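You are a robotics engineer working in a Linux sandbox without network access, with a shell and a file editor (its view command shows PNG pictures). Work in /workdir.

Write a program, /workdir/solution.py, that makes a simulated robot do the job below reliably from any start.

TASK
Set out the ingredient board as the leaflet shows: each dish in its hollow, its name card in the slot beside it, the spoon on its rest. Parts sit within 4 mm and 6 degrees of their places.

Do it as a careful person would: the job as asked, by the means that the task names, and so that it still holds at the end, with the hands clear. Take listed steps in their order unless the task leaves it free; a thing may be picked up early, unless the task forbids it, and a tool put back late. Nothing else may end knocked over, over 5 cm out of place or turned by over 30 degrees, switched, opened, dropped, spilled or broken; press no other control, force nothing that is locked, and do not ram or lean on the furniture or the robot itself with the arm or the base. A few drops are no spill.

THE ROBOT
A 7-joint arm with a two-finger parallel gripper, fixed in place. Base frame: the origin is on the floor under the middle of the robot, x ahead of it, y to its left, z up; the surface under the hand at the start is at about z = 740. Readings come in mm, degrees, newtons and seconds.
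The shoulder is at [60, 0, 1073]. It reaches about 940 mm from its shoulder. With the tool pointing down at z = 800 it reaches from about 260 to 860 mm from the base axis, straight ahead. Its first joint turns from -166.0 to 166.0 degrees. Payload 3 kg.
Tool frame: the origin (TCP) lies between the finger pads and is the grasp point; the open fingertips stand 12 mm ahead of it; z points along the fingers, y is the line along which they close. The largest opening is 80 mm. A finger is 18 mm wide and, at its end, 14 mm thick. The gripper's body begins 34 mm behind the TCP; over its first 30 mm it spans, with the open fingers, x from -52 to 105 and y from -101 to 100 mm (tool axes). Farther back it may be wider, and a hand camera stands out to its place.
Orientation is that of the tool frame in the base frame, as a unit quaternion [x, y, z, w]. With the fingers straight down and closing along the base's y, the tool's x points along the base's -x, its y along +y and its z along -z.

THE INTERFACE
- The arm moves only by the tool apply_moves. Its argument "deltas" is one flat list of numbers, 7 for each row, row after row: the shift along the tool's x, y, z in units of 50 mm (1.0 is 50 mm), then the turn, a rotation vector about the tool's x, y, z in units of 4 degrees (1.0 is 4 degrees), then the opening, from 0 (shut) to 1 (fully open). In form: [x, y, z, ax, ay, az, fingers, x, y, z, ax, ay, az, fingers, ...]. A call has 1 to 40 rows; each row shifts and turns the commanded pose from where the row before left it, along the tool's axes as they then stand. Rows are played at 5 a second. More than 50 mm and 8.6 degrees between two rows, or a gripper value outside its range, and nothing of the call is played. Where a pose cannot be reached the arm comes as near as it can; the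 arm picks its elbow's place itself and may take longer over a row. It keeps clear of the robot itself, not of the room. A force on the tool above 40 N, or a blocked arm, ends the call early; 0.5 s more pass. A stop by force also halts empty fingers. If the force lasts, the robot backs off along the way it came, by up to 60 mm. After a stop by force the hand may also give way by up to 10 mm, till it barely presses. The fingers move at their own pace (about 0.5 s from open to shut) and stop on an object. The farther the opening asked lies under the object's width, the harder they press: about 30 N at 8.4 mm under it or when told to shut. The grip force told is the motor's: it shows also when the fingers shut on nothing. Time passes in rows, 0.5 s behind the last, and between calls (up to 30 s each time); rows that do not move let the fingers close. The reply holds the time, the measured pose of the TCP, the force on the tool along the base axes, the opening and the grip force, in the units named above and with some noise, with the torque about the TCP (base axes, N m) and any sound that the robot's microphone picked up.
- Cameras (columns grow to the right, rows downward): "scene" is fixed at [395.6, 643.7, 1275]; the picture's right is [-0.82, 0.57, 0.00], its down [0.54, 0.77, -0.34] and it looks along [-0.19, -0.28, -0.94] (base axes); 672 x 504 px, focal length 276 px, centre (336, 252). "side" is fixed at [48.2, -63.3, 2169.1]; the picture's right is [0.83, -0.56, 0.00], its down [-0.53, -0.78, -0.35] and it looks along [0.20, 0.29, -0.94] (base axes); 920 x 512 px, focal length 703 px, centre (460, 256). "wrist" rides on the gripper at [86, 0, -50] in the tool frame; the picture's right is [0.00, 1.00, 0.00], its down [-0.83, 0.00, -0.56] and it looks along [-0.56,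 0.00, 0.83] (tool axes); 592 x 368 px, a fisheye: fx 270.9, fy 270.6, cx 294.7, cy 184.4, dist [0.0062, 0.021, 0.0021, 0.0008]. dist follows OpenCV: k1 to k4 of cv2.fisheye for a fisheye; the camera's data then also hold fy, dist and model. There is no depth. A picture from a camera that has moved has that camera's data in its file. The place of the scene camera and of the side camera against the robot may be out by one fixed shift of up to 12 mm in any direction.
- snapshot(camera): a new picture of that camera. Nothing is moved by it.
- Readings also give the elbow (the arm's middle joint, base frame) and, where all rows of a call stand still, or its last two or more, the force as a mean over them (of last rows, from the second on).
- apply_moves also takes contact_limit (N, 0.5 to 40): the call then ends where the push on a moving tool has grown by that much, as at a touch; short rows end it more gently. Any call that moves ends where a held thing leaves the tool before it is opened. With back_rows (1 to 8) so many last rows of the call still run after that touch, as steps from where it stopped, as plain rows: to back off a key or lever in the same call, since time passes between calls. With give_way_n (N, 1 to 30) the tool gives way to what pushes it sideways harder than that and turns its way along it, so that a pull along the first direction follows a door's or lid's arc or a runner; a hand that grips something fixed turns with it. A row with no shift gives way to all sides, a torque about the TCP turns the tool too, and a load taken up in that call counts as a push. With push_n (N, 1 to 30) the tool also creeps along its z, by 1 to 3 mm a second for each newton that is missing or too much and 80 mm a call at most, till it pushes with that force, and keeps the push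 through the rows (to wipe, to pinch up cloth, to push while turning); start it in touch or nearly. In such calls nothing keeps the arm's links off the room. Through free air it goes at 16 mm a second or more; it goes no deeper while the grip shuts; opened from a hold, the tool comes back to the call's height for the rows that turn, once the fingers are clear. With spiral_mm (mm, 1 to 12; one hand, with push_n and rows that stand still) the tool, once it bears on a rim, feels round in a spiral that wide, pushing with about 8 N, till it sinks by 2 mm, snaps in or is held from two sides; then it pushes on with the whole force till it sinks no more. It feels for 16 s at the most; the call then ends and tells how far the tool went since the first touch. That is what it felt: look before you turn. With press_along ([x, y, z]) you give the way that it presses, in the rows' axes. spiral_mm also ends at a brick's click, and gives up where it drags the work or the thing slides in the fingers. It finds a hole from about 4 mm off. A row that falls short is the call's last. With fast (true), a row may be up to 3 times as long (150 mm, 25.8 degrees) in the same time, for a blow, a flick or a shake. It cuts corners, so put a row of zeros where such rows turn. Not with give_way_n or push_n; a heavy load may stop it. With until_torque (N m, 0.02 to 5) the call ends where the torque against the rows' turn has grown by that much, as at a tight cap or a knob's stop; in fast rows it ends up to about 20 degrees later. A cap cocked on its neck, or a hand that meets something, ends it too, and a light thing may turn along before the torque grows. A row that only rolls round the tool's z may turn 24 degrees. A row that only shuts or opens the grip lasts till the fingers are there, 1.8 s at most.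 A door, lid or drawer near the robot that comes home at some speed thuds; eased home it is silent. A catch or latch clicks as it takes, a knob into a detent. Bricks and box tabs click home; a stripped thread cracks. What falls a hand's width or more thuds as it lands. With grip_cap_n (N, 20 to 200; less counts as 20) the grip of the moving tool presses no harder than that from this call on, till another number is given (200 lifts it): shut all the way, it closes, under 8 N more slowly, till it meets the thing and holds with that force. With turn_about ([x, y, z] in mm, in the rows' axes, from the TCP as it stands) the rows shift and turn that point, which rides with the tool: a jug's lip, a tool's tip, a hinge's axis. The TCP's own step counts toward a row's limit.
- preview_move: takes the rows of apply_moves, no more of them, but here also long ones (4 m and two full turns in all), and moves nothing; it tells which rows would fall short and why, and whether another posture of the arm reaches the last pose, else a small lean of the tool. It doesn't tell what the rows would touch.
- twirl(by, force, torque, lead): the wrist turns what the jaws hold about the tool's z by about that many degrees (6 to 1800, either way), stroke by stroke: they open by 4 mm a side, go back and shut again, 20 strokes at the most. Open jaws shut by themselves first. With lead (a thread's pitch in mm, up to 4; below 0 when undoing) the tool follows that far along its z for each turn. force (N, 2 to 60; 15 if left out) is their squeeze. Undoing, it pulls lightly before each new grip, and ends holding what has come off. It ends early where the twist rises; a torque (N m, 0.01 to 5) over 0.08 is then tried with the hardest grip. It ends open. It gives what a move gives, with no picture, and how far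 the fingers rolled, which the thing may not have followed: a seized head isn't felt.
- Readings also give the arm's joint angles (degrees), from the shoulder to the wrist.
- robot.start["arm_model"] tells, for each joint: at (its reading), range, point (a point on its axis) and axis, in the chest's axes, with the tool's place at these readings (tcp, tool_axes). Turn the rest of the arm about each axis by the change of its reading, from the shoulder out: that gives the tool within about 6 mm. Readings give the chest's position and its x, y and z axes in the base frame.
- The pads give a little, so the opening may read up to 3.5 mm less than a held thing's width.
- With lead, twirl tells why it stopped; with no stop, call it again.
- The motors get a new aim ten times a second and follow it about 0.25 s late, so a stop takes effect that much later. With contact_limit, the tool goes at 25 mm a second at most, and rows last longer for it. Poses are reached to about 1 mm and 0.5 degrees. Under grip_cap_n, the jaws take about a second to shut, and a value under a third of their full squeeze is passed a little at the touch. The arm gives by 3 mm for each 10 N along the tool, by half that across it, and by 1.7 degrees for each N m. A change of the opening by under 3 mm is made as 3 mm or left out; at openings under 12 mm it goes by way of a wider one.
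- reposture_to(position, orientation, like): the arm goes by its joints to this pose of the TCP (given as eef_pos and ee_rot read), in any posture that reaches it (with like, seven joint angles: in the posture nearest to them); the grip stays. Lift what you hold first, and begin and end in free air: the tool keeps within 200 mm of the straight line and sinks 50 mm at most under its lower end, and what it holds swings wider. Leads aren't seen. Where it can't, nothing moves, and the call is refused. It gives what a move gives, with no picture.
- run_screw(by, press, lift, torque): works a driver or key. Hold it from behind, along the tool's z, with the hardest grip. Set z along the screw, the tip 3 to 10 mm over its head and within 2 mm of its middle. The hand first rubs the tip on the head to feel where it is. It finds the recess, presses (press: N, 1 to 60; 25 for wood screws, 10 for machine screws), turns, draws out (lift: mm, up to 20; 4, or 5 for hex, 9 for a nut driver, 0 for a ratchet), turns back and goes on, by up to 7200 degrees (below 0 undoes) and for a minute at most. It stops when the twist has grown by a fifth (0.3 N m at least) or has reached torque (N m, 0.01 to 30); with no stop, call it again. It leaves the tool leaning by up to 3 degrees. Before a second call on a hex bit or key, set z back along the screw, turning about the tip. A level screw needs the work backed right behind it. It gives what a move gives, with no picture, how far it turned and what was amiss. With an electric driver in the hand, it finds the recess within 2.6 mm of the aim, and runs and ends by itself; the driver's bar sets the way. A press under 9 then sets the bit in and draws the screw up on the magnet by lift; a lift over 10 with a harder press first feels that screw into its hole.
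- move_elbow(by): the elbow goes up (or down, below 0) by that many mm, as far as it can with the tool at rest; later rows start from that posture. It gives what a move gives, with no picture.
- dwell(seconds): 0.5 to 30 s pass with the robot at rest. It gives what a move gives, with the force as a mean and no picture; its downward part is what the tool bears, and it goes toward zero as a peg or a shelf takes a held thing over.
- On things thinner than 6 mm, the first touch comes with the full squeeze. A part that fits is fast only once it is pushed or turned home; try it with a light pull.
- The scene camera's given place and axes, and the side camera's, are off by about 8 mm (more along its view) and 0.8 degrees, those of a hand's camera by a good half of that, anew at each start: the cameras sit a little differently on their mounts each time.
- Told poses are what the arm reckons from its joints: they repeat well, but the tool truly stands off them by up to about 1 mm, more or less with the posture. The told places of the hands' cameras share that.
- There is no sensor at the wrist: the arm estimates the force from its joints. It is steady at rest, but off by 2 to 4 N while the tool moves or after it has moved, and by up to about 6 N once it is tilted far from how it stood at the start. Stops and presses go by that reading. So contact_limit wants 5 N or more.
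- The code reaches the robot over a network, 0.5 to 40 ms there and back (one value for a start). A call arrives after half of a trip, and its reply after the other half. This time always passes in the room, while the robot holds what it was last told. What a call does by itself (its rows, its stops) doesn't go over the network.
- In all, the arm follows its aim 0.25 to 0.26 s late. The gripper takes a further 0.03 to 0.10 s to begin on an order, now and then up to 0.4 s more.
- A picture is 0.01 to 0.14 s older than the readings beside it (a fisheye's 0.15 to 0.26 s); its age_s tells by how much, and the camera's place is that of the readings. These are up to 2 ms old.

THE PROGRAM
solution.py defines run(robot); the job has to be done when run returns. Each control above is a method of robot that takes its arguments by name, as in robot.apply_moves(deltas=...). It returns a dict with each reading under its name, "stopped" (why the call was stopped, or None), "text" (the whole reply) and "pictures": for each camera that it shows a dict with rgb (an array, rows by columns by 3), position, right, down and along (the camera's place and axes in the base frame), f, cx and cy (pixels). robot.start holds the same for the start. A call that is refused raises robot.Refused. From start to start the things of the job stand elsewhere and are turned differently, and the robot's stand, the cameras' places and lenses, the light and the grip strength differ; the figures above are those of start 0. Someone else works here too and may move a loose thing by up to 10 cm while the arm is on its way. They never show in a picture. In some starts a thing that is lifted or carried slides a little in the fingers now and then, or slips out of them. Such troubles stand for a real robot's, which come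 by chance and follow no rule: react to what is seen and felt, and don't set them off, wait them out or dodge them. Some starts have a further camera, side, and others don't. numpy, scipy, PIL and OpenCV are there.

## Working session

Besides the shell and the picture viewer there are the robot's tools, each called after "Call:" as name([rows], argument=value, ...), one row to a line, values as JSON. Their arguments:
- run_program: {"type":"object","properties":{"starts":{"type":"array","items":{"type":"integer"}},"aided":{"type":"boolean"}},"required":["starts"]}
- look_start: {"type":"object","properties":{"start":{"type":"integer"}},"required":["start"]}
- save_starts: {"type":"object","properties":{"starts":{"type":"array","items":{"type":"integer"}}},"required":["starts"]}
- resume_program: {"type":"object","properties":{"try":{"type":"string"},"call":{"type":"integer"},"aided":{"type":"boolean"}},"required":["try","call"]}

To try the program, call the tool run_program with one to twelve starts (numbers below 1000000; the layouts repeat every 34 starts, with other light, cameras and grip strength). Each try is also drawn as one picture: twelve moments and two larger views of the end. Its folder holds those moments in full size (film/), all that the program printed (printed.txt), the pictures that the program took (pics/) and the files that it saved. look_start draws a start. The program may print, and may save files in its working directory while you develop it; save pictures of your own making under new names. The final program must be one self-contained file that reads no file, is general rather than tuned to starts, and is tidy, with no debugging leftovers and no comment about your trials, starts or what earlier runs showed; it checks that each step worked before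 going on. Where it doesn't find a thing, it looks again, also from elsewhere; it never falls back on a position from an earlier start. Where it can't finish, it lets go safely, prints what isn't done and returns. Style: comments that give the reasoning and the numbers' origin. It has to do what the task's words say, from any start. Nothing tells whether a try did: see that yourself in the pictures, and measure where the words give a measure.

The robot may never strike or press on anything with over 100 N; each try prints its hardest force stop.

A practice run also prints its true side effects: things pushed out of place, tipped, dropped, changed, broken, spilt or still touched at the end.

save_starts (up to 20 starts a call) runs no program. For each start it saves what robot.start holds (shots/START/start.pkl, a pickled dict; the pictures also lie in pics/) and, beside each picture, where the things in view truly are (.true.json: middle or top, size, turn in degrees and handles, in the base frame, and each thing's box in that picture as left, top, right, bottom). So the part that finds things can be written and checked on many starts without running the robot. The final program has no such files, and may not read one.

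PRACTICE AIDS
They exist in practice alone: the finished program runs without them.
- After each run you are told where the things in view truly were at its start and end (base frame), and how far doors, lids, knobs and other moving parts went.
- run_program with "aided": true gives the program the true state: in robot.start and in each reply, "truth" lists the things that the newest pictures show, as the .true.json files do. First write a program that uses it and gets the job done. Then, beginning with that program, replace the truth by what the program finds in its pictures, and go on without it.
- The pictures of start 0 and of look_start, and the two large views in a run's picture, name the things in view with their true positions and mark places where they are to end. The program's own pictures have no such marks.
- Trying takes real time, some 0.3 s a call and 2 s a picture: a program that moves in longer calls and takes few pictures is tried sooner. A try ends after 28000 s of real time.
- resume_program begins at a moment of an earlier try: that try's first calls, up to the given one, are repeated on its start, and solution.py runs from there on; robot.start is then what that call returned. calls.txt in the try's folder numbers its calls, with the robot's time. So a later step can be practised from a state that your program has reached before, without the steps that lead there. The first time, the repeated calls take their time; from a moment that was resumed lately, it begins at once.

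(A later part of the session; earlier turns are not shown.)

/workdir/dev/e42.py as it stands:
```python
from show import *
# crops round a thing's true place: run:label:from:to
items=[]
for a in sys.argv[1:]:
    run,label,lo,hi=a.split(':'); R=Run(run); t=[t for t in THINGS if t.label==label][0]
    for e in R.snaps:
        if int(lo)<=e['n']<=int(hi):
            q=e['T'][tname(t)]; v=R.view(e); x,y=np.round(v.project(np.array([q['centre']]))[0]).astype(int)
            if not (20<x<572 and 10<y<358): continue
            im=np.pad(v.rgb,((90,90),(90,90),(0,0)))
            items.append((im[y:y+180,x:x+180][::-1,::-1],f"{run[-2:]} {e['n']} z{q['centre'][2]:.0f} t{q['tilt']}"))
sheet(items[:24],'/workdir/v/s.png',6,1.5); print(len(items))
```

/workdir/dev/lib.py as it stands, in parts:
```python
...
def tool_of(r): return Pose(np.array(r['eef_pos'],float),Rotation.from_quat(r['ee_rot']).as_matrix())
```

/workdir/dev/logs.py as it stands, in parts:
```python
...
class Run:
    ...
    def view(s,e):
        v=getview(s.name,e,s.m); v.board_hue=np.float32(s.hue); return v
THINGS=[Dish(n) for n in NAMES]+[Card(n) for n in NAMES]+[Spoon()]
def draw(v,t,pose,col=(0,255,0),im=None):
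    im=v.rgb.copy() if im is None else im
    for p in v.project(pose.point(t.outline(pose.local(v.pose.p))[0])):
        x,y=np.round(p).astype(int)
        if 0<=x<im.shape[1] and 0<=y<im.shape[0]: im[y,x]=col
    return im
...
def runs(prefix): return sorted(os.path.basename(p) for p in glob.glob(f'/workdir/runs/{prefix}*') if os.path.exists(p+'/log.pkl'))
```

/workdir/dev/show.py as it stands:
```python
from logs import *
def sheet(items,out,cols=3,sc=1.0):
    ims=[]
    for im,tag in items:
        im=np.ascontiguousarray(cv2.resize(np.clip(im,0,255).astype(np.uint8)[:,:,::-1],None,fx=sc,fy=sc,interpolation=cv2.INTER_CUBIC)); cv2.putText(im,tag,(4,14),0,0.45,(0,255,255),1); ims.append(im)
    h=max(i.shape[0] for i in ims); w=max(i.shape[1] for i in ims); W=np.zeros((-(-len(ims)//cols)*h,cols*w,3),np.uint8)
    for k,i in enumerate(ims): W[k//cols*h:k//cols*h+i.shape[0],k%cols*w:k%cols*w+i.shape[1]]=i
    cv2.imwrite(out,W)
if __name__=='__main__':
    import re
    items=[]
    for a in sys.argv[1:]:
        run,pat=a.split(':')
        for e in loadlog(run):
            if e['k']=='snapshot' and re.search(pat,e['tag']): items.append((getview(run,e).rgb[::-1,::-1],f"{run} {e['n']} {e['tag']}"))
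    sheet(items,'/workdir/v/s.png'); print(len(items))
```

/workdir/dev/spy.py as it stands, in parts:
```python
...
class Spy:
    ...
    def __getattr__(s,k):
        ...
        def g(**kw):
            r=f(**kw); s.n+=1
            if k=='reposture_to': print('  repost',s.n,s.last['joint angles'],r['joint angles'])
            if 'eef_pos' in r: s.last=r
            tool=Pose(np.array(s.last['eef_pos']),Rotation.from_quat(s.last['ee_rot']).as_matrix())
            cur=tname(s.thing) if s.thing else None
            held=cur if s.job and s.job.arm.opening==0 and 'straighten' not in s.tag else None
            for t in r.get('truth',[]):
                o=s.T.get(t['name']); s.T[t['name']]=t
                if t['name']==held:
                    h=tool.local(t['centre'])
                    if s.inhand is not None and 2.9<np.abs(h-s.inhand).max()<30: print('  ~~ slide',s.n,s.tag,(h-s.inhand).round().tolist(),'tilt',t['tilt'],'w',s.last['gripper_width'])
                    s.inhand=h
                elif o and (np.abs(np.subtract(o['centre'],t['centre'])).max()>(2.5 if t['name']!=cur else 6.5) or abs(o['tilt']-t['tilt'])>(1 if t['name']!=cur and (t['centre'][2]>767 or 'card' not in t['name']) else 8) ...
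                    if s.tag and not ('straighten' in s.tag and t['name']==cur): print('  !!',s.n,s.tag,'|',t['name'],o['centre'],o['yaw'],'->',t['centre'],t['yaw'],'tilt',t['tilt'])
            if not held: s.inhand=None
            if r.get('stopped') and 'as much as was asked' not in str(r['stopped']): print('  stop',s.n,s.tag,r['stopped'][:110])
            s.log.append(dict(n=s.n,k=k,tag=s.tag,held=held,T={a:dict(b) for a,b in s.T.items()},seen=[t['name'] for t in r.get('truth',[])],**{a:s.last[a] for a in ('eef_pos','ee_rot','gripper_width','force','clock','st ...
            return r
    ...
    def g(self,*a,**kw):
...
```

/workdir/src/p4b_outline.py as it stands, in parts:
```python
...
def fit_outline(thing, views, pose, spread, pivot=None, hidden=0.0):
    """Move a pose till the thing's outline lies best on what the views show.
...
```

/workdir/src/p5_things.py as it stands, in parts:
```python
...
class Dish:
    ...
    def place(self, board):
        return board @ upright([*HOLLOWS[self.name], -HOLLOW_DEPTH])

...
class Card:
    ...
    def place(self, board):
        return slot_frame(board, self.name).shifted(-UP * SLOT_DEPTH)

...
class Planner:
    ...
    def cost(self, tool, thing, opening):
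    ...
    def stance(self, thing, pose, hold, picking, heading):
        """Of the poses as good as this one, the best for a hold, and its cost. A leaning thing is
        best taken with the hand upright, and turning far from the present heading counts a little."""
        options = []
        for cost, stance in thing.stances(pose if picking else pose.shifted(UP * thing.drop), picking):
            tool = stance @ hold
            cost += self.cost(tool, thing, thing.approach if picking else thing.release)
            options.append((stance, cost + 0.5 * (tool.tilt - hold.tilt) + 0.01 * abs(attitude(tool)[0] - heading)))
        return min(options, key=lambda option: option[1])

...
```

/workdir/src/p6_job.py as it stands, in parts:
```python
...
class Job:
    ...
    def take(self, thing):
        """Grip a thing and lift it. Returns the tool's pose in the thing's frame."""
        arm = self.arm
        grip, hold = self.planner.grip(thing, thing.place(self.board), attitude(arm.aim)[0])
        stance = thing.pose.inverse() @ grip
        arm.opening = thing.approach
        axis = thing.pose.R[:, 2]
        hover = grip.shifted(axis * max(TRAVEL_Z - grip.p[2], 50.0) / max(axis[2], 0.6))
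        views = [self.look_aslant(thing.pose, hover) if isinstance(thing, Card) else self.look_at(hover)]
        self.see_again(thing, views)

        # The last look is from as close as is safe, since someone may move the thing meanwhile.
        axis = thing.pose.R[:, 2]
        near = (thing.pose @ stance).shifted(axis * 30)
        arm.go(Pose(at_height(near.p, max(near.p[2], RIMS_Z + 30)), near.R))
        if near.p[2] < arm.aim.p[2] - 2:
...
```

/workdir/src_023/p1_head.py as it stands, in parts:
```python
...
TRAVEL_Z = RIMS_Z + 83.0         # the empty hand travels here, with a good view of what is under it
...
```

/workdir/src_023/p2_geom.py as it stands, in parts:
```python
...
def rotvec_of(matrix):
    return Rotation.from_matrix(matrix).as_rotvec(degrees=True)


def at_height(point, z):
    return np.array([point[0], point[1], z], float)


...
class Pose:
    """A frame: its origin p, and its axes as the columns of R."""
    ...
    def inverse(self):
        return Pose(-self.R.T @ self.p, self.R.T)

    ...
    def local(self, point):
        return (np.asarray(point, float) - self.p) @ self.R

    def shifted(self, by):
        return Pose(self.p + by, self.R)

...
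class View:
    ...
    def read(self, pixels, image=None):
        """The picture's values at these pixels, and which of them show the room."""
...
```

Call:
run_program(starts=[38,46,25,7], aided=true)

```text
start 38: the program ran to its end; ended at 960 s after 591 calls; force stops 0; side effects: none; picture: runs/025_start38/film.png
truly, at the start (base frame, mm): ingredient board middle [421.0, -386.0, 756.0], turned 46.0 degrees; pointing spoon middle [599.0, -134.0, 754.0], turned -44.0 degrees; potato portion dish middle [822.0, -167.0, 771.0], turned -134.0 degrees; potato name card middle [177.0, -569.0, 765.0], turned -135.0 degrees; tomato portion dish middle [138.0, -711.0, 765.0], turned -135.0 degrees; tomato name card middle [308.0, -699.0, 765.0], turned -135.0 degrees; chilli portion dish middle [764.0, -287.0, 765.0], turned -134.0 degrees; chilli name card middle [243.0, -634.0, 765.0], turned -135.0 degrees; ginger portion dish middle [21.0, -648.0, 765.0], turned -103.0 degrees; ginger name card middle [145.0, -537.0, 765.0], turned -135.0 degrees; onion portion dish middle [688.0, -212.0, 765.0], turned -134.0 degrees; onion name card middle [340.0, -732.0, 765.0], turned -135.0 degrees; fenugreek portion dish middle [228.0, -801.0, 771.0], turned -135.0 degrees; fenugreek name card middle [275.0, -667.0, 765.0], turned -135.0 degrees; carrot portion dish middle [670.0, -17.0, 771.0], turned -45.0 degrees; carrot name card middle [210.0, -602.0, 765.0], turned -135.0 degrees
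truly, at the end (base frame, mm): ingredient board middle [421.0, -386.0, 756.0], turned 46.0 degrees; pointing spoon middle [599.0, -134.0, 754.0], turned -44.0 degrees; potato portion dish middle [377.0, -343.0, 775.0], turned -135.0 degrees; potato name card middle [166.0, -572.0, 765.0], turned -134.0 degrees; tomato portion dish middle [272.0, -413.0, 769.0], turned 153.0 degrees; tomato name card middle [300.0, -699.0, 765.0], turned -134.0 degrees; chilli portion dish middle [445.0, -237.0, 769.0], turned -134.0 degrees; chilli name card middle [234.0, -635.0, 765.0], turned -134.0 degrees; ginger portion dish middle [309.0, -505.0, 769.0], turned -104.0 degrees; ginger name card middle [132.0, -541.0, 765.0], turned -134.0 degrees; onion portion dish middle [539.0, -270.0, 769.0], turned -136.0 degrees; onion name card middle [333.0, -731.0, 765.0], turned -134.0 degrees; fenugreek portion dish middle [419.0, -481.0, 775.0], turned -137.0 degrees; fenugreek name card middle [266.0, -669.0, 765.0], turned -134.0 degrees; carrot portion dish middle [515.0, -382.0, 775.0], turned -42.0 degrees; carrot name card middle [198.0, -604.0, 765.0], turned -134.0 degrees
> 431 set_out/search potato dish
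  >> 481 set_out/search tomato dish
  survey off tomato dish [-7.9  3.7 -3.4] 65 67
  survey off tomato dish [-8.3  5.  -3.8] 64 67
  !! 517 set_out/take tomato dish | potato name card [176.0, -567.0, 765.0] -135.0 -> [172.0, -570.0, 765.0] -134.0 tilt 7
  !! 517 set_out/take tomato dish | tomato portion dish [214.0, -539.0, 783.0] 160.0 -> [214.0, -549.0, 783.0] 174.0 tilt 63
  !! 517 set_out/take tomato dish | tomato name card [307.0, -699.0, 765.0] -135.0 -> [304.0, -700.0, 765.0] -134.0 tilt 0
  !! 517 set_out/take tomato dish | chilli name card [242.0, -634.0, 765.0] -135.0 -> [238.0, -636.0, 765.0] -134.0 tilt 0
  !! 517 set_out/take tomato dish | ginger name card [145.0, -537.0, 765.0] -135.0 -> [139.0, -539.0, 765.0] -134.0 tilt 0
  !! 517 set_out/take tomato dish | onion name card [340.0, -732.0, 765.0] -135.0 -> [337.0, -732.0, 765.0] -134.0 tilt 0
  !! 517 set_out/take tomato dish | fenugreek name card [275.0, -667.0, 765.0] -135.0 -> [271.0, -668.0, 765.0] -134.0 tilt 0
  !! 517 set_out/take tomato dish | carrot name card [211.0, -603.0, 765.0] -135.0 -> [206.0, -605.0, 765.0] -134.0 tilt 6
tomato dish: a finger met something on the way down
  repost 520 [20.5, 18.2, -71.0, 119.1, 17.5, 66.0, -15.0] [-33.9, 6.6, -13.0, 119.6, 0.8, 63.8, -2.6]
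  !! 529 set_out/take tomato dish | carrot name card [206.0, -605.0, 765.0] -134.0 -> [203.0, -604.0, 765.0] -135.0 tilt 5
  !! 531 set_out/take tomato dish | potato name card [172.0, -570.0, 765.0] -134.0 -> [166.0, -572.0, 765.0] -134.0 tilt 6
  !! 531 set_out/take tomato dish | tomato name card [304.0, -700.0, 765.0] -134.0 -> [300.0, -699.0, 765.0] -134.0 tilt 3
  !! 531 set_out/take tomato dish | chilli name card [238.0, -636.0, 765.0] -134.0 -> [235.0, -635.0, 765.0] -134.0 tilt 0
  !! 531 set_out/take tomato dish | ginger name card [140.0, -539.0, 765.0] -134.0 -> [133.0, -541.0, 765.0] -134.0 tilt 3
  !! 531 set_out/take tomato dish | onion name card [337.0, -732.0, 765.0] -134.0 -> [334.0, -731.0, 765.0] -134.0 tilt 0
  !! 531 set_out/take tomato dish | fenugreek name card [269.0, -667.0, 765.0] -134.0 -> [266.0, -669.0, 765.0] -134.0 tilt 0
  !! 531 set_out/take tomato dish | carrot name card [203.0, -603.0, 765.0] -134.0 -> [199.0, -604.0, 765.0] -134.0 tilt 6
  ~~ slide 532 set_out/take tomato dish [2.0, -3.0, 5.0] tilt 60 w 4.2
Not in place: tomato card, potato card, chilli card, ginger card, onion card, fenugreek card, carrot card, spoon
calls 591 clock 959.7

start 46: the program ran to its end; ended at 652 s after 430 calls; force stops 0; side effects: none; picture: runs/025_start46/film.png
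truly, at the start (base frame, mm): ingredient board middle [421.0, 459.0, 756.0], turned -44.0 degrees; pointing spoon middle [146.0, 598.0, 754.0], turned 47.0 degrees; potato portion dish middle [157.0, 803.0, 771.0], turned -139.0 degrees; potato name card middle [564.0, 186.0, 765.0], turned -45.0 degrees; tomato portion dish middle [705.0, 147.0, 765.0], turned -45.0 degrees; tomato name card middle [693.0, 317.0, 765.0], turned -45.0 degrees; chilli portion dish middle [299.0, 763.0, 765.0], turned -43.0 degrees; chilli name card middle [628.0, 252.0, 765.0], turned -45.0 degrees; ginger portion dish middle [659.0, 29.0, 765.0], turned 48.0 degrees; ginger name card middle [531.0, 153.0, 765.0], turned -45.0 degrees; onion portion dish middle [224.0, 687.0, 765.0], turned -43.0 degrees; onion name card middle [725.0, 350.0, 765.0], turned -45.0 degrees; fenugreek portion dish middle [795.0, 239.0, 771.0], turned -45.0 degrees; fenugreek name card middle [661.0, 284.0, 765.0], turned -45.0 degrees; carrot portion dish middle [14.0, 672.0, 771.0], turned 8.0 degrees; carrot name card middle [596.0, 219.0, 765.0], turned -45.0 degrees
truly, at the end (base frame, mm): ingredient board middle [421.0, 459.0, 756.0], turned -44.0 degrees; pointing spoon middle [147.0, 597.0, 754.0], turned 47.0 degrees; potato portion dish middle [464.0, 503.0, 775.0], turned -133.0 degrees; potato name card middle [564.0, 187.0, 765.0], turned -45.0 degrees; tomato portion dish middle [393.0, 608.0, 769.0], turned -45.0 degrees; tomato name card middle [692.0, 319.0, 765.0], turned -45.0 degrees; chilli portion dish middle [573.0, 434.0, 769.0], turned -15.0 degrees; chilli name card middle [628.0, 252.0, 765.0], turned -45.0 degrees; ginger portion dish middle [300.0, 574.0, 769.0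], turned 61.0 degrees; ginger name card middle [530.0, 152.0, 765.0], turned -45.0 degrees; onion portion dish middle [536.0, 341.0, 769.0], turned -46.0 degrees; onion name card middle [725.0, 350.0, 765.0], turned -45.0 degrees; fenugreek portion dish middle [326.0, 461.0, 775.0], turned -46.0 degrees; fenugreek name card middle [660.0, 284.0, 765.0], turned -45.0 degrees; carrot portion dish middle [424.0, 364.0, 775.0], turned 33.0 degrees; carrot name card middle [596.0, 219.0, 765.0], turned -45.0 degrees
  DROP 45 tomato dish 8 of 22 [589.0, 321.0, 779.0] tilt 0
tomato dish: a move was stopped: practice drop
  >> 49 set_out/search tomato dish
  DROP 91 chilli dish 2 of 18 [319.0, 741.0, 769.0] tilt 11
chilli dish: a move was stopped: practice drop
  >> 95 set_out/search chilli dish
  DROP 147 ginger dish 7 of 25 [553.0, 174.0, 799.0] tilt 32
ginger dish: a move was stopped: practice drop
  >> 151 set_out/search ginger dish
  DROP 202 onion dish 9 of 19 [383.0, 512.0, 779.0] tilt 0
onion dish: a move was stopped: practice drop
  >> 206 set_out/search onion dish
  DROP 248 potato dish 2 of 18 [181.0, 777.0, 771.0] tilt 0
potato dish: a move was stopped: practice drop
  >> 252 set_out/search potato dish
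  !! 294 set_out/put/carry fenugreek dish | tomato name card [693.0, 317.0, 765.0] -45.0 -> [692.0, 321.0, 768.0] -43.0 tilt 12
  DROP 294 fenugreek dish 3 of 21 [737.0, 263.0, 777.0] tilt 9
fenugreek dish: a move was stopped: practice drop
  >> 298 set_out/search fenugreek dish
  !! 326 set_out/take fenugreek dish | tomato name card [691.0, 321.0, 768.0] -43.0 -> [692.0, 319.0, 765.0] -45.0 tilt 6
  DROP 348 carrot dish 4 of 21 [88.0, 616.0, 771.0] tilt 0
carrot dish: a move was stopped: practice drop
  >> 352 set_out/search carrot dish
Not in place: tomato card, potato card, chilli card, ginger card, onion card, fenugreek card, carrot card, spoon
calls 430 clock 651.8

start 25: the program crashed; ended at 410 s after 252 calls; force stops 0; side effects: none; picture: runs/025_start25/film.png
truly, at the start (base frame, mm): ingredient board middle [657.0, 24.0, 756.0], turned -92.0 degrees; pointing spoon middle [563.0, 328.0, 754.0], turned 1.0 degrees; potato portion dish middle [746.0, 461.0, 771.0], turned -89.0 degrees; potato name card middle [578.0, -277.0, 765.0], turned -90.0 degrees; tomato portion dish middle [651.0, -370.0, 765.0], turned -131.0 degrees; tomato name card middle [762.0, -277.0, 765.0], turned -90.0 degrees; chilli portion dish middle [788.0, 334.0, 765.0], turned -89.0 degrees; chilli name card middle [670.0, -277.0, 765.0], turned -90.0 degrees; ginger portion dish middle [519.0, -389.0, 765.0], turned -36.0 degrees; ginger name card middle [532.0, -277.0, 765.0], turned -90.0 degrees; onion portion dish middle [681.0, 335.0, 765.0], turned -89.0 degrees; onion name card middle [808.0, -277.0, 765.0], turned -90.0 degrees; fenugreek portion dish middle [778.0, -405.0, 771.0], turned -90.0 degrees; fenugreek name card middle [716.0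, -277.0, 765.0], turned -90.0 degrees; carrot portion dish middle [540.0, 487.0, 771.0], turned -66.0 degrees; carrot name card middle [624.0, -277.0, 765.0], turned -90.0 degrees
truly, at the end (base frame, mm): ingredient board middle [657.0, 24.0, 756.0], turned -92.0 degrees; pointing spoon middle [563.0, 328.0, 754.0], turned 1.0 degrees; potato portion dish middle [746.0, 461.0, 771.0], turned -89.0 degrees; tomato portion dish middle [749.0, 148.0, 769.0], turned -130.0 degrees; tomato name card middle [762.0, -277.0, 765.0], turned -90.0 degrees; chilli portion dish middle [740.0, -102.0, 769.0], turned -86.0 degrees; chilli name card middle [670.0, -277.0, 765.0], turned -90.0 degrees; ginger portion dish middle [661.0, 190.0, 769.0], turned -33.0 degrees; ginger name card middle [532.0, -277.0, 765.0], turned -90.0 degrees; onion portion dish middle [648.0, -139.0, 769.0], turned -86.0 degrees; onion name card middle [808.0, -277.0, 765.0], turned -90.0 degrees; fenugreek portion dish middle [778.0, -405.0, 771.0], turned -90.0 degrees; fenugreek name card middle [716.0, -277.0, 765.0], turned -90.0 degrees; carrot portion dish middle [540.0, 487.0, 771.0], turned -66.0 degrees; dish tray middle [662.0, 407.0, 749.0], turned -89.0 degrees; roti cloth middle [706.0, 731.0, 753.0], its own corners [[630.0, 736.0, 741.0], [706.0, 778.0, 741.0], [832.0, 782.0, 741.0], [719.0, 680.0, 741.0]], 30% lying open
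  DROP 45 tomato dish 13 of 21 [718.0, -8.0, 776.0] tilt 19
tomato dish: a move was stopped: practice drop
  >> 49 set_out/search tomato dish
  DROP 101 chilli dish 3 of 18 [782.0, 269.0, 771.0] tilt 11
chilli dish: a move was stopped: practice drop
  >> 105 set_out/search chilli dish
  DROP 157 ginger dish 14 of 23 [607.0, -22.0, 775.0] tilt 16
ginger dish: a move was stopped: practice drop
  >> 161 set_out/search ginger dish
  DROP 214 onion dish 12 of 19 [657.0, -1.0, 779.0] tilt 0
onion dish: a move was stopped: practice drop
  >> 218 set_out/search onion dish
calls 252 clock 410.1
Traceback (most recent call last):
  File "solution.py", line 1599, in run
    try: plain_run(spy)
         ~~~~~~~~~^^^^^
  File "solution.py", line 1537, in run
    job.work()
    ~~~~~~~~^^
  File "solution.py", line 1153, in work
    self.set_out(thing)
    ~~~~~~~~~~~~^^^^^^^
  File "solution.py", line 1582, in g
    r=f(self,*a,**kw)
  File "solution.py", line 1626, in _only
    if isinstance(thing,Dish): _set_out(self,thing)
                               ~~~~~~~~^^^^^^^^^^^^
  File "solution.py", line 1315, in set_out
    hold = self.take(thing)
  File "solution.py", line 1582, in g
    r=f(self,*a,**kw)
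  File "solution.py", line 1342, in take
    arm.go(Pose(at_height(near.p, max(near.p[2], RIMS_Z + 30)), near.R))
    ~~~~~~^^^^^^^^^^^^^^^^^^^^^^^^^^^^^^^^^^^^^^^^^^^^^^^^^^^^^^^^^^^^^^
  File "solution.py", line 396, in go
    if not self._play(self._way(goal, step, 8.0) + [goal]):
           ~~~~~~~~~~^^^^^^^^^^^^^^^^^^^^^^^^^^^^^^^^^^^^^
  File "solution.py", line 365, in _play
    self._read(self.robot.apply_moves(deltas=[float(d) for d in deltas], **options))
               ~~~~~~~~~~~~~~~~~~~~~~^^^^^^^^^^^^^^^^^^^^^^^^^^^^^^^^^^^^^^^^^^^^^^
  File "solution.py", line 1620, in h
    return g(**kw)
  File "solution.py", line 1568, in g
    elif o and (np.abs(np.subtract(o['centre'],t['centre'])).max()>(2.5 if t['name']!=cur else 6.5) or abs(o['tilt']-t['tilt'])>(1 if t['name']!=cur and (t['centre'][2]>767 or 'card' not in t['name']) else 8)):
                                                                                                           ~^^^^^^^^
KeyError: 'tilt'

start 7: the program ran to its end; ended at 676 s after 455 calls; force stops 0; side effects: none; picture: runs/025_start7/film.png
truly, at the start (base frame, mm): ingredient board middle [511.0, 402.0, 756.0], turned -48.0 degrees; pointing spoon middle [241.0, 569.0, 754.0], turned 44.0 degrees; potato portion dish middle [253.0, 782.0, 771.0], turned -10.0 degrees; potato name card middle [675.0, 142.0, 765.0], turned -45.0 degrees; tomato portion dish middle [822.0, 81.0, 765.0], turned 124.0 degrees; tomato name card middle [805.0, 272.0, 765.0], turned -45.0 degrees; chilli portion dish middle [400.0, 728.0, 765.0], turned -46.0 degrees; chilli name card middle [740.0, 207.0, 765.0], turned -45.0 degrees; ginger portion dish middle [740.0, 26.0, 765.0], turned -45.0 degrees; ginger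 name card middle [643.0, 110.0, 765.0], turned -45.0 degrees; onion portion dish middle [322.0, 654.0, 765.0], turned -46.0 degrees; onion name card middle [838.0, 305.0, 765.0], turned -45.0 degrees; fenugreek portion dish middle [907.0, 193.0, 771.0], turned -45.0 degrees; fenugreek name card middle [773.0, 240.0, 765.0], turned -45.0 degrees; carrot portion dish middle [128.0, 650.0, 771.0], turned 33.0 degrees; carrot name card middle [708.0, 175.0, 765.0], turned -45.0 degrees
truly, at the end (base frame, mm): ingredient board middle [511.0, 402.0, 756.0], turned -48.0 degrees; pointing spoon middle [240.0, 569.0, 754.0], turned 44.0 degrees; potato portion dish middle [556.0, 442.0, 775.0], turned -12.0 degrees; potato name card middle [677.0, 142.0, 765.0], turned -45.0 degrees; tomato portion dish middle [492.0, 552.0, 769.0], turned 126.0 degrees; tomato name card middle [805.0, 272.0, 765.0], turned -45.0 degrees; chilli portion dish middle [659.0, 368.0, 769.0], turned -35.0 degrees; chilli name card middle [739.0, 206.0, 765.0], turned -45.0 degrees; ginger portion dish middle [399.0, 522.0, 769.0], turned -40.0 degrees; ginger name card middle [642.0, 108.0, 765.0], turned -45.0 degrees; onion portion dish middle [617.0, 278.0, 769.0], turned -62.0 degrees; onion name card middle [838.0, 305.0, 765.0], turned -45.0 degrees; fenugreek portion dish middle [417.0, 408.0, 775.0], turned -44.0 degrees; fenugreek name card middle [772.0, 238.0, 765.0], turned -45.0 degrees; carrot portion dish middle [507.0, 306.0, 775.0], turned 31.0 degrees; carrot name card middle [708.0, 175.0, 765.0], turned -45.0 degrees
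  DROP 45 chilli dish 9 of 18 [544.0, 530.0, 779.0] tilt 0
chilli dish: a move was stopped: practice drop
  >> 49 set_out/search chilli dish
  DROP 98 tomato dish 3 of 23 [780.0, 141.0, 765.0] tilt 0
tomato dish: a move was stopped: practice drop
  >> 102 set_out/search tomato dish
  DROP 144 onion dish 4 of 20 [371.0, 591.0, 774.0] tilt 30
onion dish: a move was stopped: practice drop
  >> 148 set_out/search onion dish
  DROP 200 ginger dish 6 of 23 [637.0, 181.0, 772.0] tilt 18
ginger dish: a move was stopped: practice drop
  >> 204 set_out/search ginger dish
  DROP 256 potato dish 5 of 19 [329.0, 694.0, 771.0] tilt 0
potato dish: a move was stopped: practice drop
  >> 260 set_out/search potato dish
  DROP 302 carrot dish 6 of 21 [256.0, 528.0, 781.0] tilt 9
carrot dish: a move was stopped: practice drop
  >> 306 set_out/search carrot dish
  !! 349 set_out/take fenugreek dish | fenugreek portion dish [907.0, 193.0, 771.0] -45.0 -> [855.0, 188.0, 771.0] -46.0 tilt 0
fenugreek dish: it is not where it was
  >> 353 set_out/search fenugreek dish
  DROP 374 fenugreek dish 5 of 20 [755.0, 232.0, 813.0] tilt 0
fenugreek dish: a move was stopped: practice drop
  >> 378 set_out/search fenugreek dish
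  ~~ slide 398 set_out/put/carry fenugreek dish [1.0, -0.0, 5.0] tilt 1 w 2.2
Not in place: tomato card, potato card, chilli card, ginger card, onion card, fenugreek card, carrot card, spoon
calls 455 clock 676.4
```

```bash
cd /workdir; sed -i "s/            for t in r.get('truth',\[\]):/            for t in [t for t in r.get('truth',[]) if 'tilt' in t]:/" dev/spy.py; grep -v "name card" runs/025_start38/printed.txt | cut -c1-170 | head -50; cd dev; python e42.py "025_start38:tomato dish:481:535"
```

```text
  DROP 45 ginger dish 5 of 14 [127.0, -598.0, 771.0] tilt 15
ginger dish: a move was stopped: practice drop
  >> 49 set_out/search ginger dish
  DROP 101 onion dish 3 of 9 [625.0, -238.0, 772.0] tilt 11
onion dish: a move was stopped: practice drop
  >> 105 set_out/search onion dish
  DROP 157 tomato dish 6 of 14 [214.0, -538.0, 783.0] tilt 68
tomato dish: a move was stopped: practice drop
  >> 161 set_out/search tomato dish
  survey missed tomato dish
  survey off tomato dish [-4.5 -1.7 -6.6] 66 68
  survey missed tomato dish
tomato dish: it is nowhere to be seen
  >> 197 set_out/search tomato dish
  survey missed tomato dish
  survey missed tomato dish
tomato dish: it is nowhere to be seen
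  >> 224 set_out/search tomato dish
  survey missed tomato dish
  survey missed tomato dish
tomato dish: it is nowhere to be seen
  >> 251 set_out/search tomato dish
  survey missed tomato dish
  survey missed tomato dish
tomato dish: it is nowhere to be seen
  DROP 290 chilli dish 2 of 14 [735.0, -284.0, 765.0] tilt 0
chilli dish: a move was stopped: practice drop
  >> 294 set_out/search chilli dish
  DROP 336 fenugreek dish 9 of 16 [352.0, -590.0, 785.0] tilt 0
fenugreek dish: a move was stopped: practice drop
  >> 340 set_out/search fenugreek dish
  DROP 381 carrot dish 2 of 17 [656.0, -49.0, 771.0] tilt 0
carrot dish: a move was stopped: practice drop
  >> 385 set_out/search carrot dish
  DROP 427 potato dish 7 of 19 [649.0, -230.0, 777.0] tilt 9
potato dish: a move was stopped: practice drop
  >> 431 set_out/search potato dish
  >> 481 set_out/search tomato dish
  survey off tomato dish [-7.9  3.7 -3.4] 65 67
  survey off tomato dish [-8.3  5.  -3.8] 64 67
  !! 517 set_out/take tomato dish | tomato portion dish [214.0, -539.0, 783.0] 160.0 -> [214.0, -549.0, 783.0] 174.0 tilt 63
tomato dish: a finger met something on the way down
  repost 520 [20.5, 18.2, -71.0, 119.1, 17.5, 66.0, -15.0] [-33.9, 6.6, -13.0, 119.6, 0.8, 63.8, -2.6]
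  ~~ slide 532 set_out/take tomato dish [2.0, -3.0, 5.0] tilt 60 w 4.2
Not in place: tomato card, potato card, chilli card, ginger card, onion card, fenugreek card, carrot card, spoon
calls 591 clock 959.7
11
```

View /workdir/v/s.png

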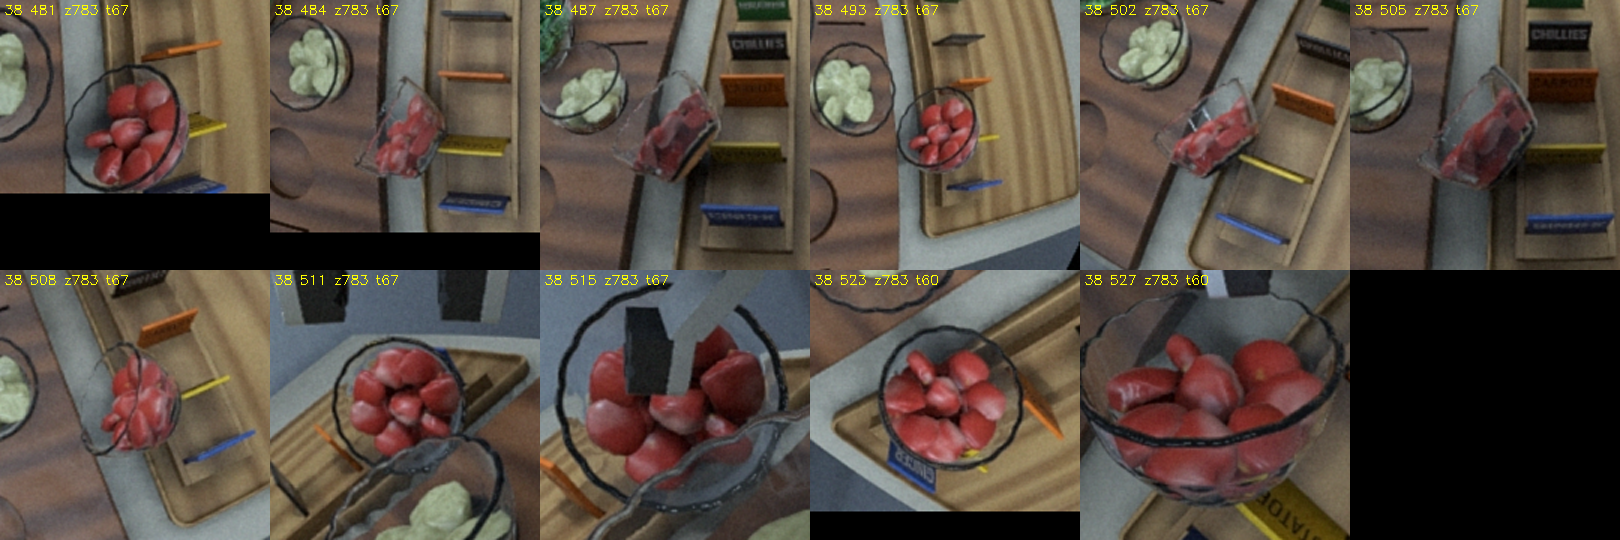

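```bash
cd /workdir; python - <<'E'
p='src/p6_job.py'; s=open(p).read()
s=s.replace('''        hover = grip.shifted(axis * max(TRAVEL_Z - grip.p[2], 50.0) / max(axis[2], 0.6))''','''        hover = Pose(at_height(grip.p + 90 * axis, max(TRAVEL_Z, grip.p[2] + 50)), grip.R)''')
s=s.replace('''        axis = thing.pose.R[:, 2]
        near = (thing''','''        axis = thing.pose.R[:, 2]
        near = (thing''')
open(p,'w').write(s)
p='src/p5_things.py'; s=open(p).read()
s=s.replace('''            cost += self.cost(tool, thing, thing.approach if picking else thing.release)
''','''            opening = thing.approach if picking else thing.release
            cost += max(self.cost(tool.shifted(back * stance.R[:, 2]), thing, opening)
                        for back in ((0, 30) if pose.tilt > 10 else (0,)))
''')
open(p,'w').write(s)
E
cd dev; cat > e43.py <<'E'
from logs import *
# the spoon's lengthwise error, stage by stage
t=THINGS[-1]
for run in [r for a in sys.argv[1:] for r in runs(a)]:
    R=Run(run); L=R.L
    E=[e for e in L if e['tag'].endswith('spoon')]
    if not E: continue
    take=[e for e in E if 'take' in e['tag']]; P=[e['poses']['spoon'] for e in take if 'spoon' in e.get('poses',{})]
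    if not P: continue
    P=Pose(*P[-1]); q0=take[0]['T']['pointing spoon']
    put=[e for e in E if e['tag'].startswith('set_out/put')]
    h=lambda e: tool_of(e).local(e['T']['pointing spoon']['centre'])
    ins=[e['poses']['spoon'] for e in E if 'inspect' in e['tag'] and 'spoon' in e.get('poses',{})]
    end=t.place(R.B).local(E[-1]['T']['pointing spoon']['centre'])
    grip=tool_of(take[-2]); sg=np.sign(grip.R[:,0]@P.R[:,0])
    tl=[(t.place(R.B).local(e['T']['pointing spoon']['centre'])[0]).round(1) for e in put[-5:]]
    print(run,'pick err',P.local(q0['centre'])[:2].round(1),'tcp in spoon',P.local(grip.p)[0].round(1),'pitch',int(sg),round(grip.tilt),'tcp at put',t.place(R.B).local(put[-2]['eef_pos'])[0].round(1),'end',end[:2].round(1),tl[-4:],'seen',t.place(R.B).local(ins[-1][0])[:2].round(1) if ins else None)
E
python e43.py 019 021 022 023
```

```text
019_start42 pick err [-0.5 -0.2] tcp in spoon -3.2 pitch 1 0 tcp at put -2.3 end [0.3 0.8] [np.float64(1.0), np.float64(-0.4), np.float64(0.3), np.float64(0.3)] seen [0.  0.3]
019_start43 pick err [-0.3  0.5] tcp in spoon -3.0 pitch 1 0 tcp at put -4.2 end [-0.2 -0.2] [np.float64(-1.6), np.float64(-0.9), np.float64(-0.2), np.float64(-0.2)] seen [-1.4 -0.4]
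021_start4 pick err [-0.4  1. ] tcp in spoon -3.1 pitch 1 0 tcp at put -1.5 end [ 0.9 -0.4] [np.float64(0.2), np.float64(0.9), np.float64(0.9), np.float64(0.9)] seen [ 0.5 -0.6]
021_start44 pick err [-0.4  0. ] tcp in spoon -3.4 pitch -1 10 tcp at put -2.8 end [0.  0.3] [np.float64(0.1), np.float64(-0.6), np.float64(0.0), np.float64(0.0)] seen [-1.  1.]
021_start46 pick err [-1.  -0.3] tcp in spoon -3.3 pitch 1 0 tcp at put -2.9 end [0.2 0.1] [np.float64(-0.5), np.float64(0.2), np.float64(0.2), np.float64(0.2)] seen [-0.6  0.5]
021_start47 pick err [0.5 0.3] tcp in spoon -2.8 pitch -1 10 tcp at put -3.0 end [-0.  -1.4] [np.float64(-0.0), np.float64(-0.0), np.float64(-0.0), np.float64(-0.0)] seen [-0.4 -1.3]
021_start48 pick err [-0.5  0.1] tcp in spoon -2.5 pitch -1 10 tcp at put -2.9 end [-1.4 -0.4] [np.float64(-1.4), np.float64(-1.4), np.float64(-1.4), np.float64(-1.4)] seen [-0.6 -0.3]
021_start49 pick err [-0.  -0.1] tcp in spoon -2.4 pitch -1 10 tcp at put -2.8 end [-1.  -0.5] [np.float64(-1.0), np.float64(-1.0), np.float64(-1.0), np.float64(-1.0)] seen [-0.2 -0.7]
022_start50 pick err [ 0.3 -1. ] tcp in spoon -3.3 pitch -1 10 tcp at put -2.6 end [ 0.9 -1.1] [np.float64(0.9), np.float64(0.9), np.float64(0.9), np.float64(0.9)] seen [ 0.1 -0.5]
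022_start51 pick err [0.1 0.1] tcp in spoon -2.6 pitch -1 10 tcp at put -2.4 end [ 0.3 -1. ] [np.float64(0.3), np.float64(0.3), np.float64(0.3), np.float64(0.3)] seen [-0.  -1.3]
022_start52 pick err [-0.4  0.5] tcp in spoon -3.0 pitch -1 10 tcp at put -2.9 end [ 0.6 -0.4] [np.float64(0.6), np.float64(0.6), np.float64(0.6), np.float64(0.6)] seen [ 0.7 -0.1]
022_start53 pick err [ 0.3 -0. ] tcp in spoon -2.9 pitch -1 10 tcp at put -3.0 end [ 0.1 -1.3] [np.float64(0.8), np.float64(0.1), np.float64(0.1), np.float64(0.1)] seen [ 0.1 -0.6]
022_start54 pick err [-1.2 -0. ] tcp in spoon -3.2 pitch 1 0 tcp at put -2.8 end [-1.1  0.1] [np.float64(-1.1), np.float64(-1.1), np.float64(-1.1), np.float64(-1.1)] seen [-1.   0.7]
022_start55 pick err [0.9 0.1] tcp in spoon -3.1 pitch 1 0 tcp at put -2.7 end [ 0.6 -0.2] [np.float64(0.6), np.float64(0.6), np.float64(0.6), np.float64(0.6)] seen [0.4 0.1]
022_start56 pick err [1.  0.9] tcp in spoon -2.7 pitch -1 10 tcp at put -1.1 end [2.1 1.1] [np.float64(1.4), np.float64(2.1), np.float64(2.1), np.float64(2.1)] seen [1.8 1.6]
022_start57 pick err [3.9 0.5] tcp in spoon -3.0 pitch -1 10 tcp at put -7.1 end [-1.1 -0.2] [np.float64(-1.8), np.float64(-1.1), np.float64(-1.1), np.float64(-1.1)] seen [-1.3 -1. ]
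023_start55 pick err [0.5 0.5] tcp in spoon -2.5 pitch 1 0 tcp at put -2.2 end [0.8 0.2] [np.float64(0.0), np.float64(0.8), np.float64(0.8), np.float64(0.8)] seen [0.4 0.2]
023_start58 pick err [-0.5  0.7] tcp in spoon -3.3 pitch -1 10 tcp at put -2.2 end [0.4 1.5] [np.float64(1.1), np.float64(0.4), np.float64(0.4), np.float64(0.4)] seen [1.4 1.5]
023_start59 pick err [0.4 1.1] tcp in spoon -3.1 pitch -1 10 tcp at put -4.5 end [-0.9 -0. ] [np.float64(-1.9), np.float64(-0.9), np.float64(-0.9), np.float64(-0.9)] seen [-1.1 -0.2]
023_start60 pick err [1.6 1.9] tcp in spoon -3.2 pitch -1 10 tcp at put -5.4 end [-0.7  2.1] [np.float64(-1.7), np.float64(-0.7), np.float64(-0.7), np.float64(-0.7)] seen [-0.1 -0.5]
023_start61 pick err [0.4 0.3] tcp in spoon -3.1 pitch -1 10 tcp at put -3.9 end [-1.1  1.3] [np.float64(-1.7), np.float64(-1.1), np.float64(-1.1), np.float64(-1.1)] seen [-1.2  1.2]
023_start62 pick err [ 0.2 -0.2] tcp in spoon -3.2 pitch 1 0 tcp at put -3.8 end [-0.  -0.4] [np.float64(-0.0), np.float64(-0.0), np.float64(-0.0), np.float64(-0.0)] seen [-0.4 -1.4]
023_start64 pick err [-1.  -0.5] tcp in spoon -3.0 pitch -1 10 tcp at put -2.5 end [-1.1  0. ] [np.float64(-0.4), np.float64(-1.1), np.float64(-1.1), np.float64(-1.1)] seen [-1.2  0.9]
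023_start65 pick err [-0.1  0.1] tcp in spoon -2.5 pitch -1 10 tcp at put -4.7 end [-3.  -0.1] [np.float64(-3.0), np.float64(-3.0), np.float64(-3.0), np.float64(-3.0)] seen [-2.7 -1. ]
023_start66 pick err [-0.6 -0.1] tcp in spoon -3.1 pitch -1 10 tcp at put -3.1 end [-0.  -0.3] [np.float64(0.6), np.float64(-0.0), np.float64(-0.0), np.float64(-0.0)] seen [ 0.4 -0.5]
023_start67 pick err [-0.  -0.9] tcp in spoon -3.2 pitch -1 10 tcp at put -5.3 end [-1.9  0.1] [np.float64(-1.2), np.float64(-1.9), np.float64(-1.9), np.float64(-1.9)] seen [-2.3  0.3]
```

```bash
cd /workdir/dev; cat > e44.py <<'E'
from show import *
t=THINGS[-1]; items=[]; A=[]
SP=[(3,0,3,0,3,0),(3,0,1,0,1,0),(3,0,0,0,0,0)]
for run in [r for a in sys.argv[1:] for r in runs(a)]:
    R=Run(run); L=R.L
    E=[e for e in L if e['tag'].endswith('spoon')]
    take=[e for e in E if 'take' in e['tag']]; P=[e['poses']['spoon'] for e in take if 'spoon' in e.get('poses',{})]
    if not P: continue
    P=Pose(*P[-1]); hold=P.inverse()@tool_of(take[-2])
    e=[e for e in E if 'carry' in e['tag'] and 'file' in e][-1]; v=R.view(e); g=v.tool@hold.inverse()
    H=[e for e in E if e['held'] and e['n']>=take[-2]['n']]
    true=np.mean([(tool_of(h)@hold.inverse()).local(h['T']['pointing spoon']['centre']) for h in H],0)
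    out=[]; row=[true[0]]
    for sp in SP:
        s=fit_outline(t,[v],g,sp,v.tool,t.hidden); o=g.inverse()@s.pose
        out.append(f"{o.p[0]-true[0]:5.1f} z{o.p[2]:4.1f} p{rotvec_of(o.R)[1]:4.1f} s{s.support:.2f}"); row.append(o.p[0]-true[0])
    A.append(row)
    print(run,true.round(1),'|',' | '.join(out),'cam',g.local(v.pose.p)[0].round())
    if run[-2:] in('65','67','56','57','60','62'):
        items.append((draw(v,t,g)[::-1,::-1][:,170:430],run))
print(np.mean(A,0),np.std(A,0))
sheet(items,'/workdir/v/s.png',3,2)
E
python e44.py 019 021 022 023
```

```text
019_start42 [-0.9  0.7 -0. ] |  -0.2 z-1.1 p 1.1 s0.87 |  -0.1 z-1.1 p 0.9 s0.87 |   0.9 z 0.0 p 0.0 s0.80 cam 80.0
019_start43 [ 0.3 -0.5  1.7] |   1.0 z 1.0 p 0.0 s0.68 |   0.9 z 0.8 p-0.0 s0.68 |   0.5 z-0.0 p-0.0 s0.65 cam 83.0
021_start4 [-0.9  0.8  1. ] |  -0.2 z-0.4 p 1.0 s0.88 |  -0.1 z-0.1 p 0.8 s0.88 |   0.4 z 0.0 p-0.0 s0.85 cam 86.0
021_start44 [-0.2  0.9  2. ] |   3.0 z-8.4 p-5.4 s0.34 |  -0.2 z-0.3 p-0.1 s0.31 |  -0.3 z 0.1 p-0.0 s0.31 cam -80.0
021_start46 [-0.9  0.1 -0.5] |   0.4 z-1.2 p 0.7 s0.74 |   0.7 z-0.9 p 0.7 s0.74 |   1.5 z-0.0 p 0.0 s0.71 cam 84.0
021_start47 [-0.1 -0.1  0.1] |   0.6 z-0.1 p 0.3 s0.79 |   0.6 z 0.0 p 0.2 s0.79 |   0.6 z-0.1 p-0.0 s0.78 cam -78.0
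021_start48 [-0.7  0.   2.1] |   0.7 z 0.0 p-0.0 s0.94 |   0.7 z 0.0 p-0.0 s0.94 |   0.7 z 0.0 p-0.0 s0.94 cam -81.0
021_start49 [-0.2 -0.6  2. ] |   1.0 z-1.1 p-0.6 s0.64 |   0.7 z-0.2 p-0.1 s0.64 |   0.7 z-0.1 p 0.0 s0.64 cam -74.0
022_start50 [ 0.1 -0.6  1.4] |  -0.8 z-0.5 p 0.7 s0.92 |  -0.7 z 0.1 p-0.1 s0.92 |  -0.7 z 0.1 p-0.0 s0.92 cam -83.0
022_start51 [ 0.2 -0.6  2.4] |  -0.4 z 1.6 p 1.6 s0.92 |   0.2 z 0.2 p 0.2 s0.91 |   0.3 z-0.1 p-0.0 s0.91 cam -76.0
022_start52 [0.2 0.3 2. ] |  -0.7 z 1.8 p 1.6 s0.83 |   0.0 z 0.3 p 0.2 s0.80 |   0.1 z-0.0 p 0.0 s0.80 cam -77.0
022_start53 [0.8 0.1 1.9] |  -0.4 z 0.1 p 0.3 s0.93 |  -0.3 z 0.0 p 0.1 s0.93 |  -0.3 z-0.1 p-0.0 s0.93 cam -81.0
022_start54 [-1.9 -0.8 -0.1] |   0.9 z-1.1 p 1.3 s0.90 |   1.2 z-0.8 p 1.1 s0.90 |   2.2 z-0.0 p 0.0 s0.83 cam 85.0
022_start55 [ 0.3 -0.   0.1] |  -0.7 z-0.8 p 0.7 s0.91 |  -0.6 z-0.6 p 0.8 s0.91 |   0.1 z-0.0 p 0.0 s0.86 cam 84.0
022_start56 [ 0.  -0.1  1.6] |  -0.9 z 1.5 p 1.9 s0.95 |  -0.5 z 1.3 p 0.7 s0.94 |  -0.0 z 0.0 p-0.0 s0.88 cam -78.0
022_start57 [3.3 1.  0.9] |  -0.0 z-0.3 p 0.4 s0.93 |   0.0 z-0.2 p 0.2 s0.93 |   0.1 z-0.6 p 0.0 s0.93 cam -75.0
023_start55 [0.4 0.2 0.8] |  -0.3 z-0.1 p 1.1 s0.85 |  -0.3 z-0.1 p 0.9 s0.85 |   0.1 z 0.0 p-0.0 s0.82 cam 84.0
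023_start58 [-0.6  0.1  2.1] |  -0.6 z 3.3 p 2.5 s0.89 |   0.2 z 1.6 p 1.0 s0.85 |   0.9 z-0.0 p 0.0 s0.79 cam -76.0
023_start59 [0.4 0.4 2.5] |   1.4 z-2.9 p-0.9 s0.84 |   0.9 z-1.0 p-0.5 s0.83 |   0.6 z-0.2 p 0.0 s0.83 cam -77.0
023_start60 [0.8 2.  3.2] |   0.7 z 0.1 p-0.1 s0.85 |   0.7 z-0.1 p 0.1 s0.85 |   0.8 z-0.3 p-0.0 s0.84 cam -77.0
023_start61 [0.1 0.2 1.9] |   2.1 z-5.4 p-3.1 s0.70 |   1.1 z-2.1 p-1.2 s0.64 |   0.5 z-0.1 p-0.0 s0.59 cam -78.0
023_start62 [ 0.7  0.6 -0.2] |  -0.8 z 0.4 p 0.7 s0.92 |  -0.8 z 0.4 p 0.8 s0.92 |  -0.7 z 0.0 p-0.0 s0.88 cam 82.0
023_start64 [-1.4 -0.1  3. ] |   0.9 z 0.1 p-0.2 s0.90 |   0.9 z-0.1 p 0.0 s0.90 |   0.9 z 0.1 p 0.0 s0.90 cam -76.0
023_start65 [0.  0.5 1.2] |   1.7 z-2.3 p-0.8 s0.89 |   1.3 z-1.2 p-0.5 s0.89 |   0.8 z-0.1 p 0.0 s0.86 cam -83.0
023_start66 [-0.   0.2  1.9] |  -0.2 z 1.2 p 0.7 s0.73 |   0.2 z 0.2 p 0.1 s0.71 |   0.3 z-0.0 p-0.0 s0.71 cam -77.0
023_start67 [ 0.7 -1.2  0.8] |   2.4 z-4.7 p-1.6 s0.59 |   1.4 z-1.7 p-1.0 s0.60 |   0.7 z-0.2 p-0.0 s0.58 cam -80.0
[0.02 0.41 0.31 0.44] [0.94 1.06 0.63 0.61]
```

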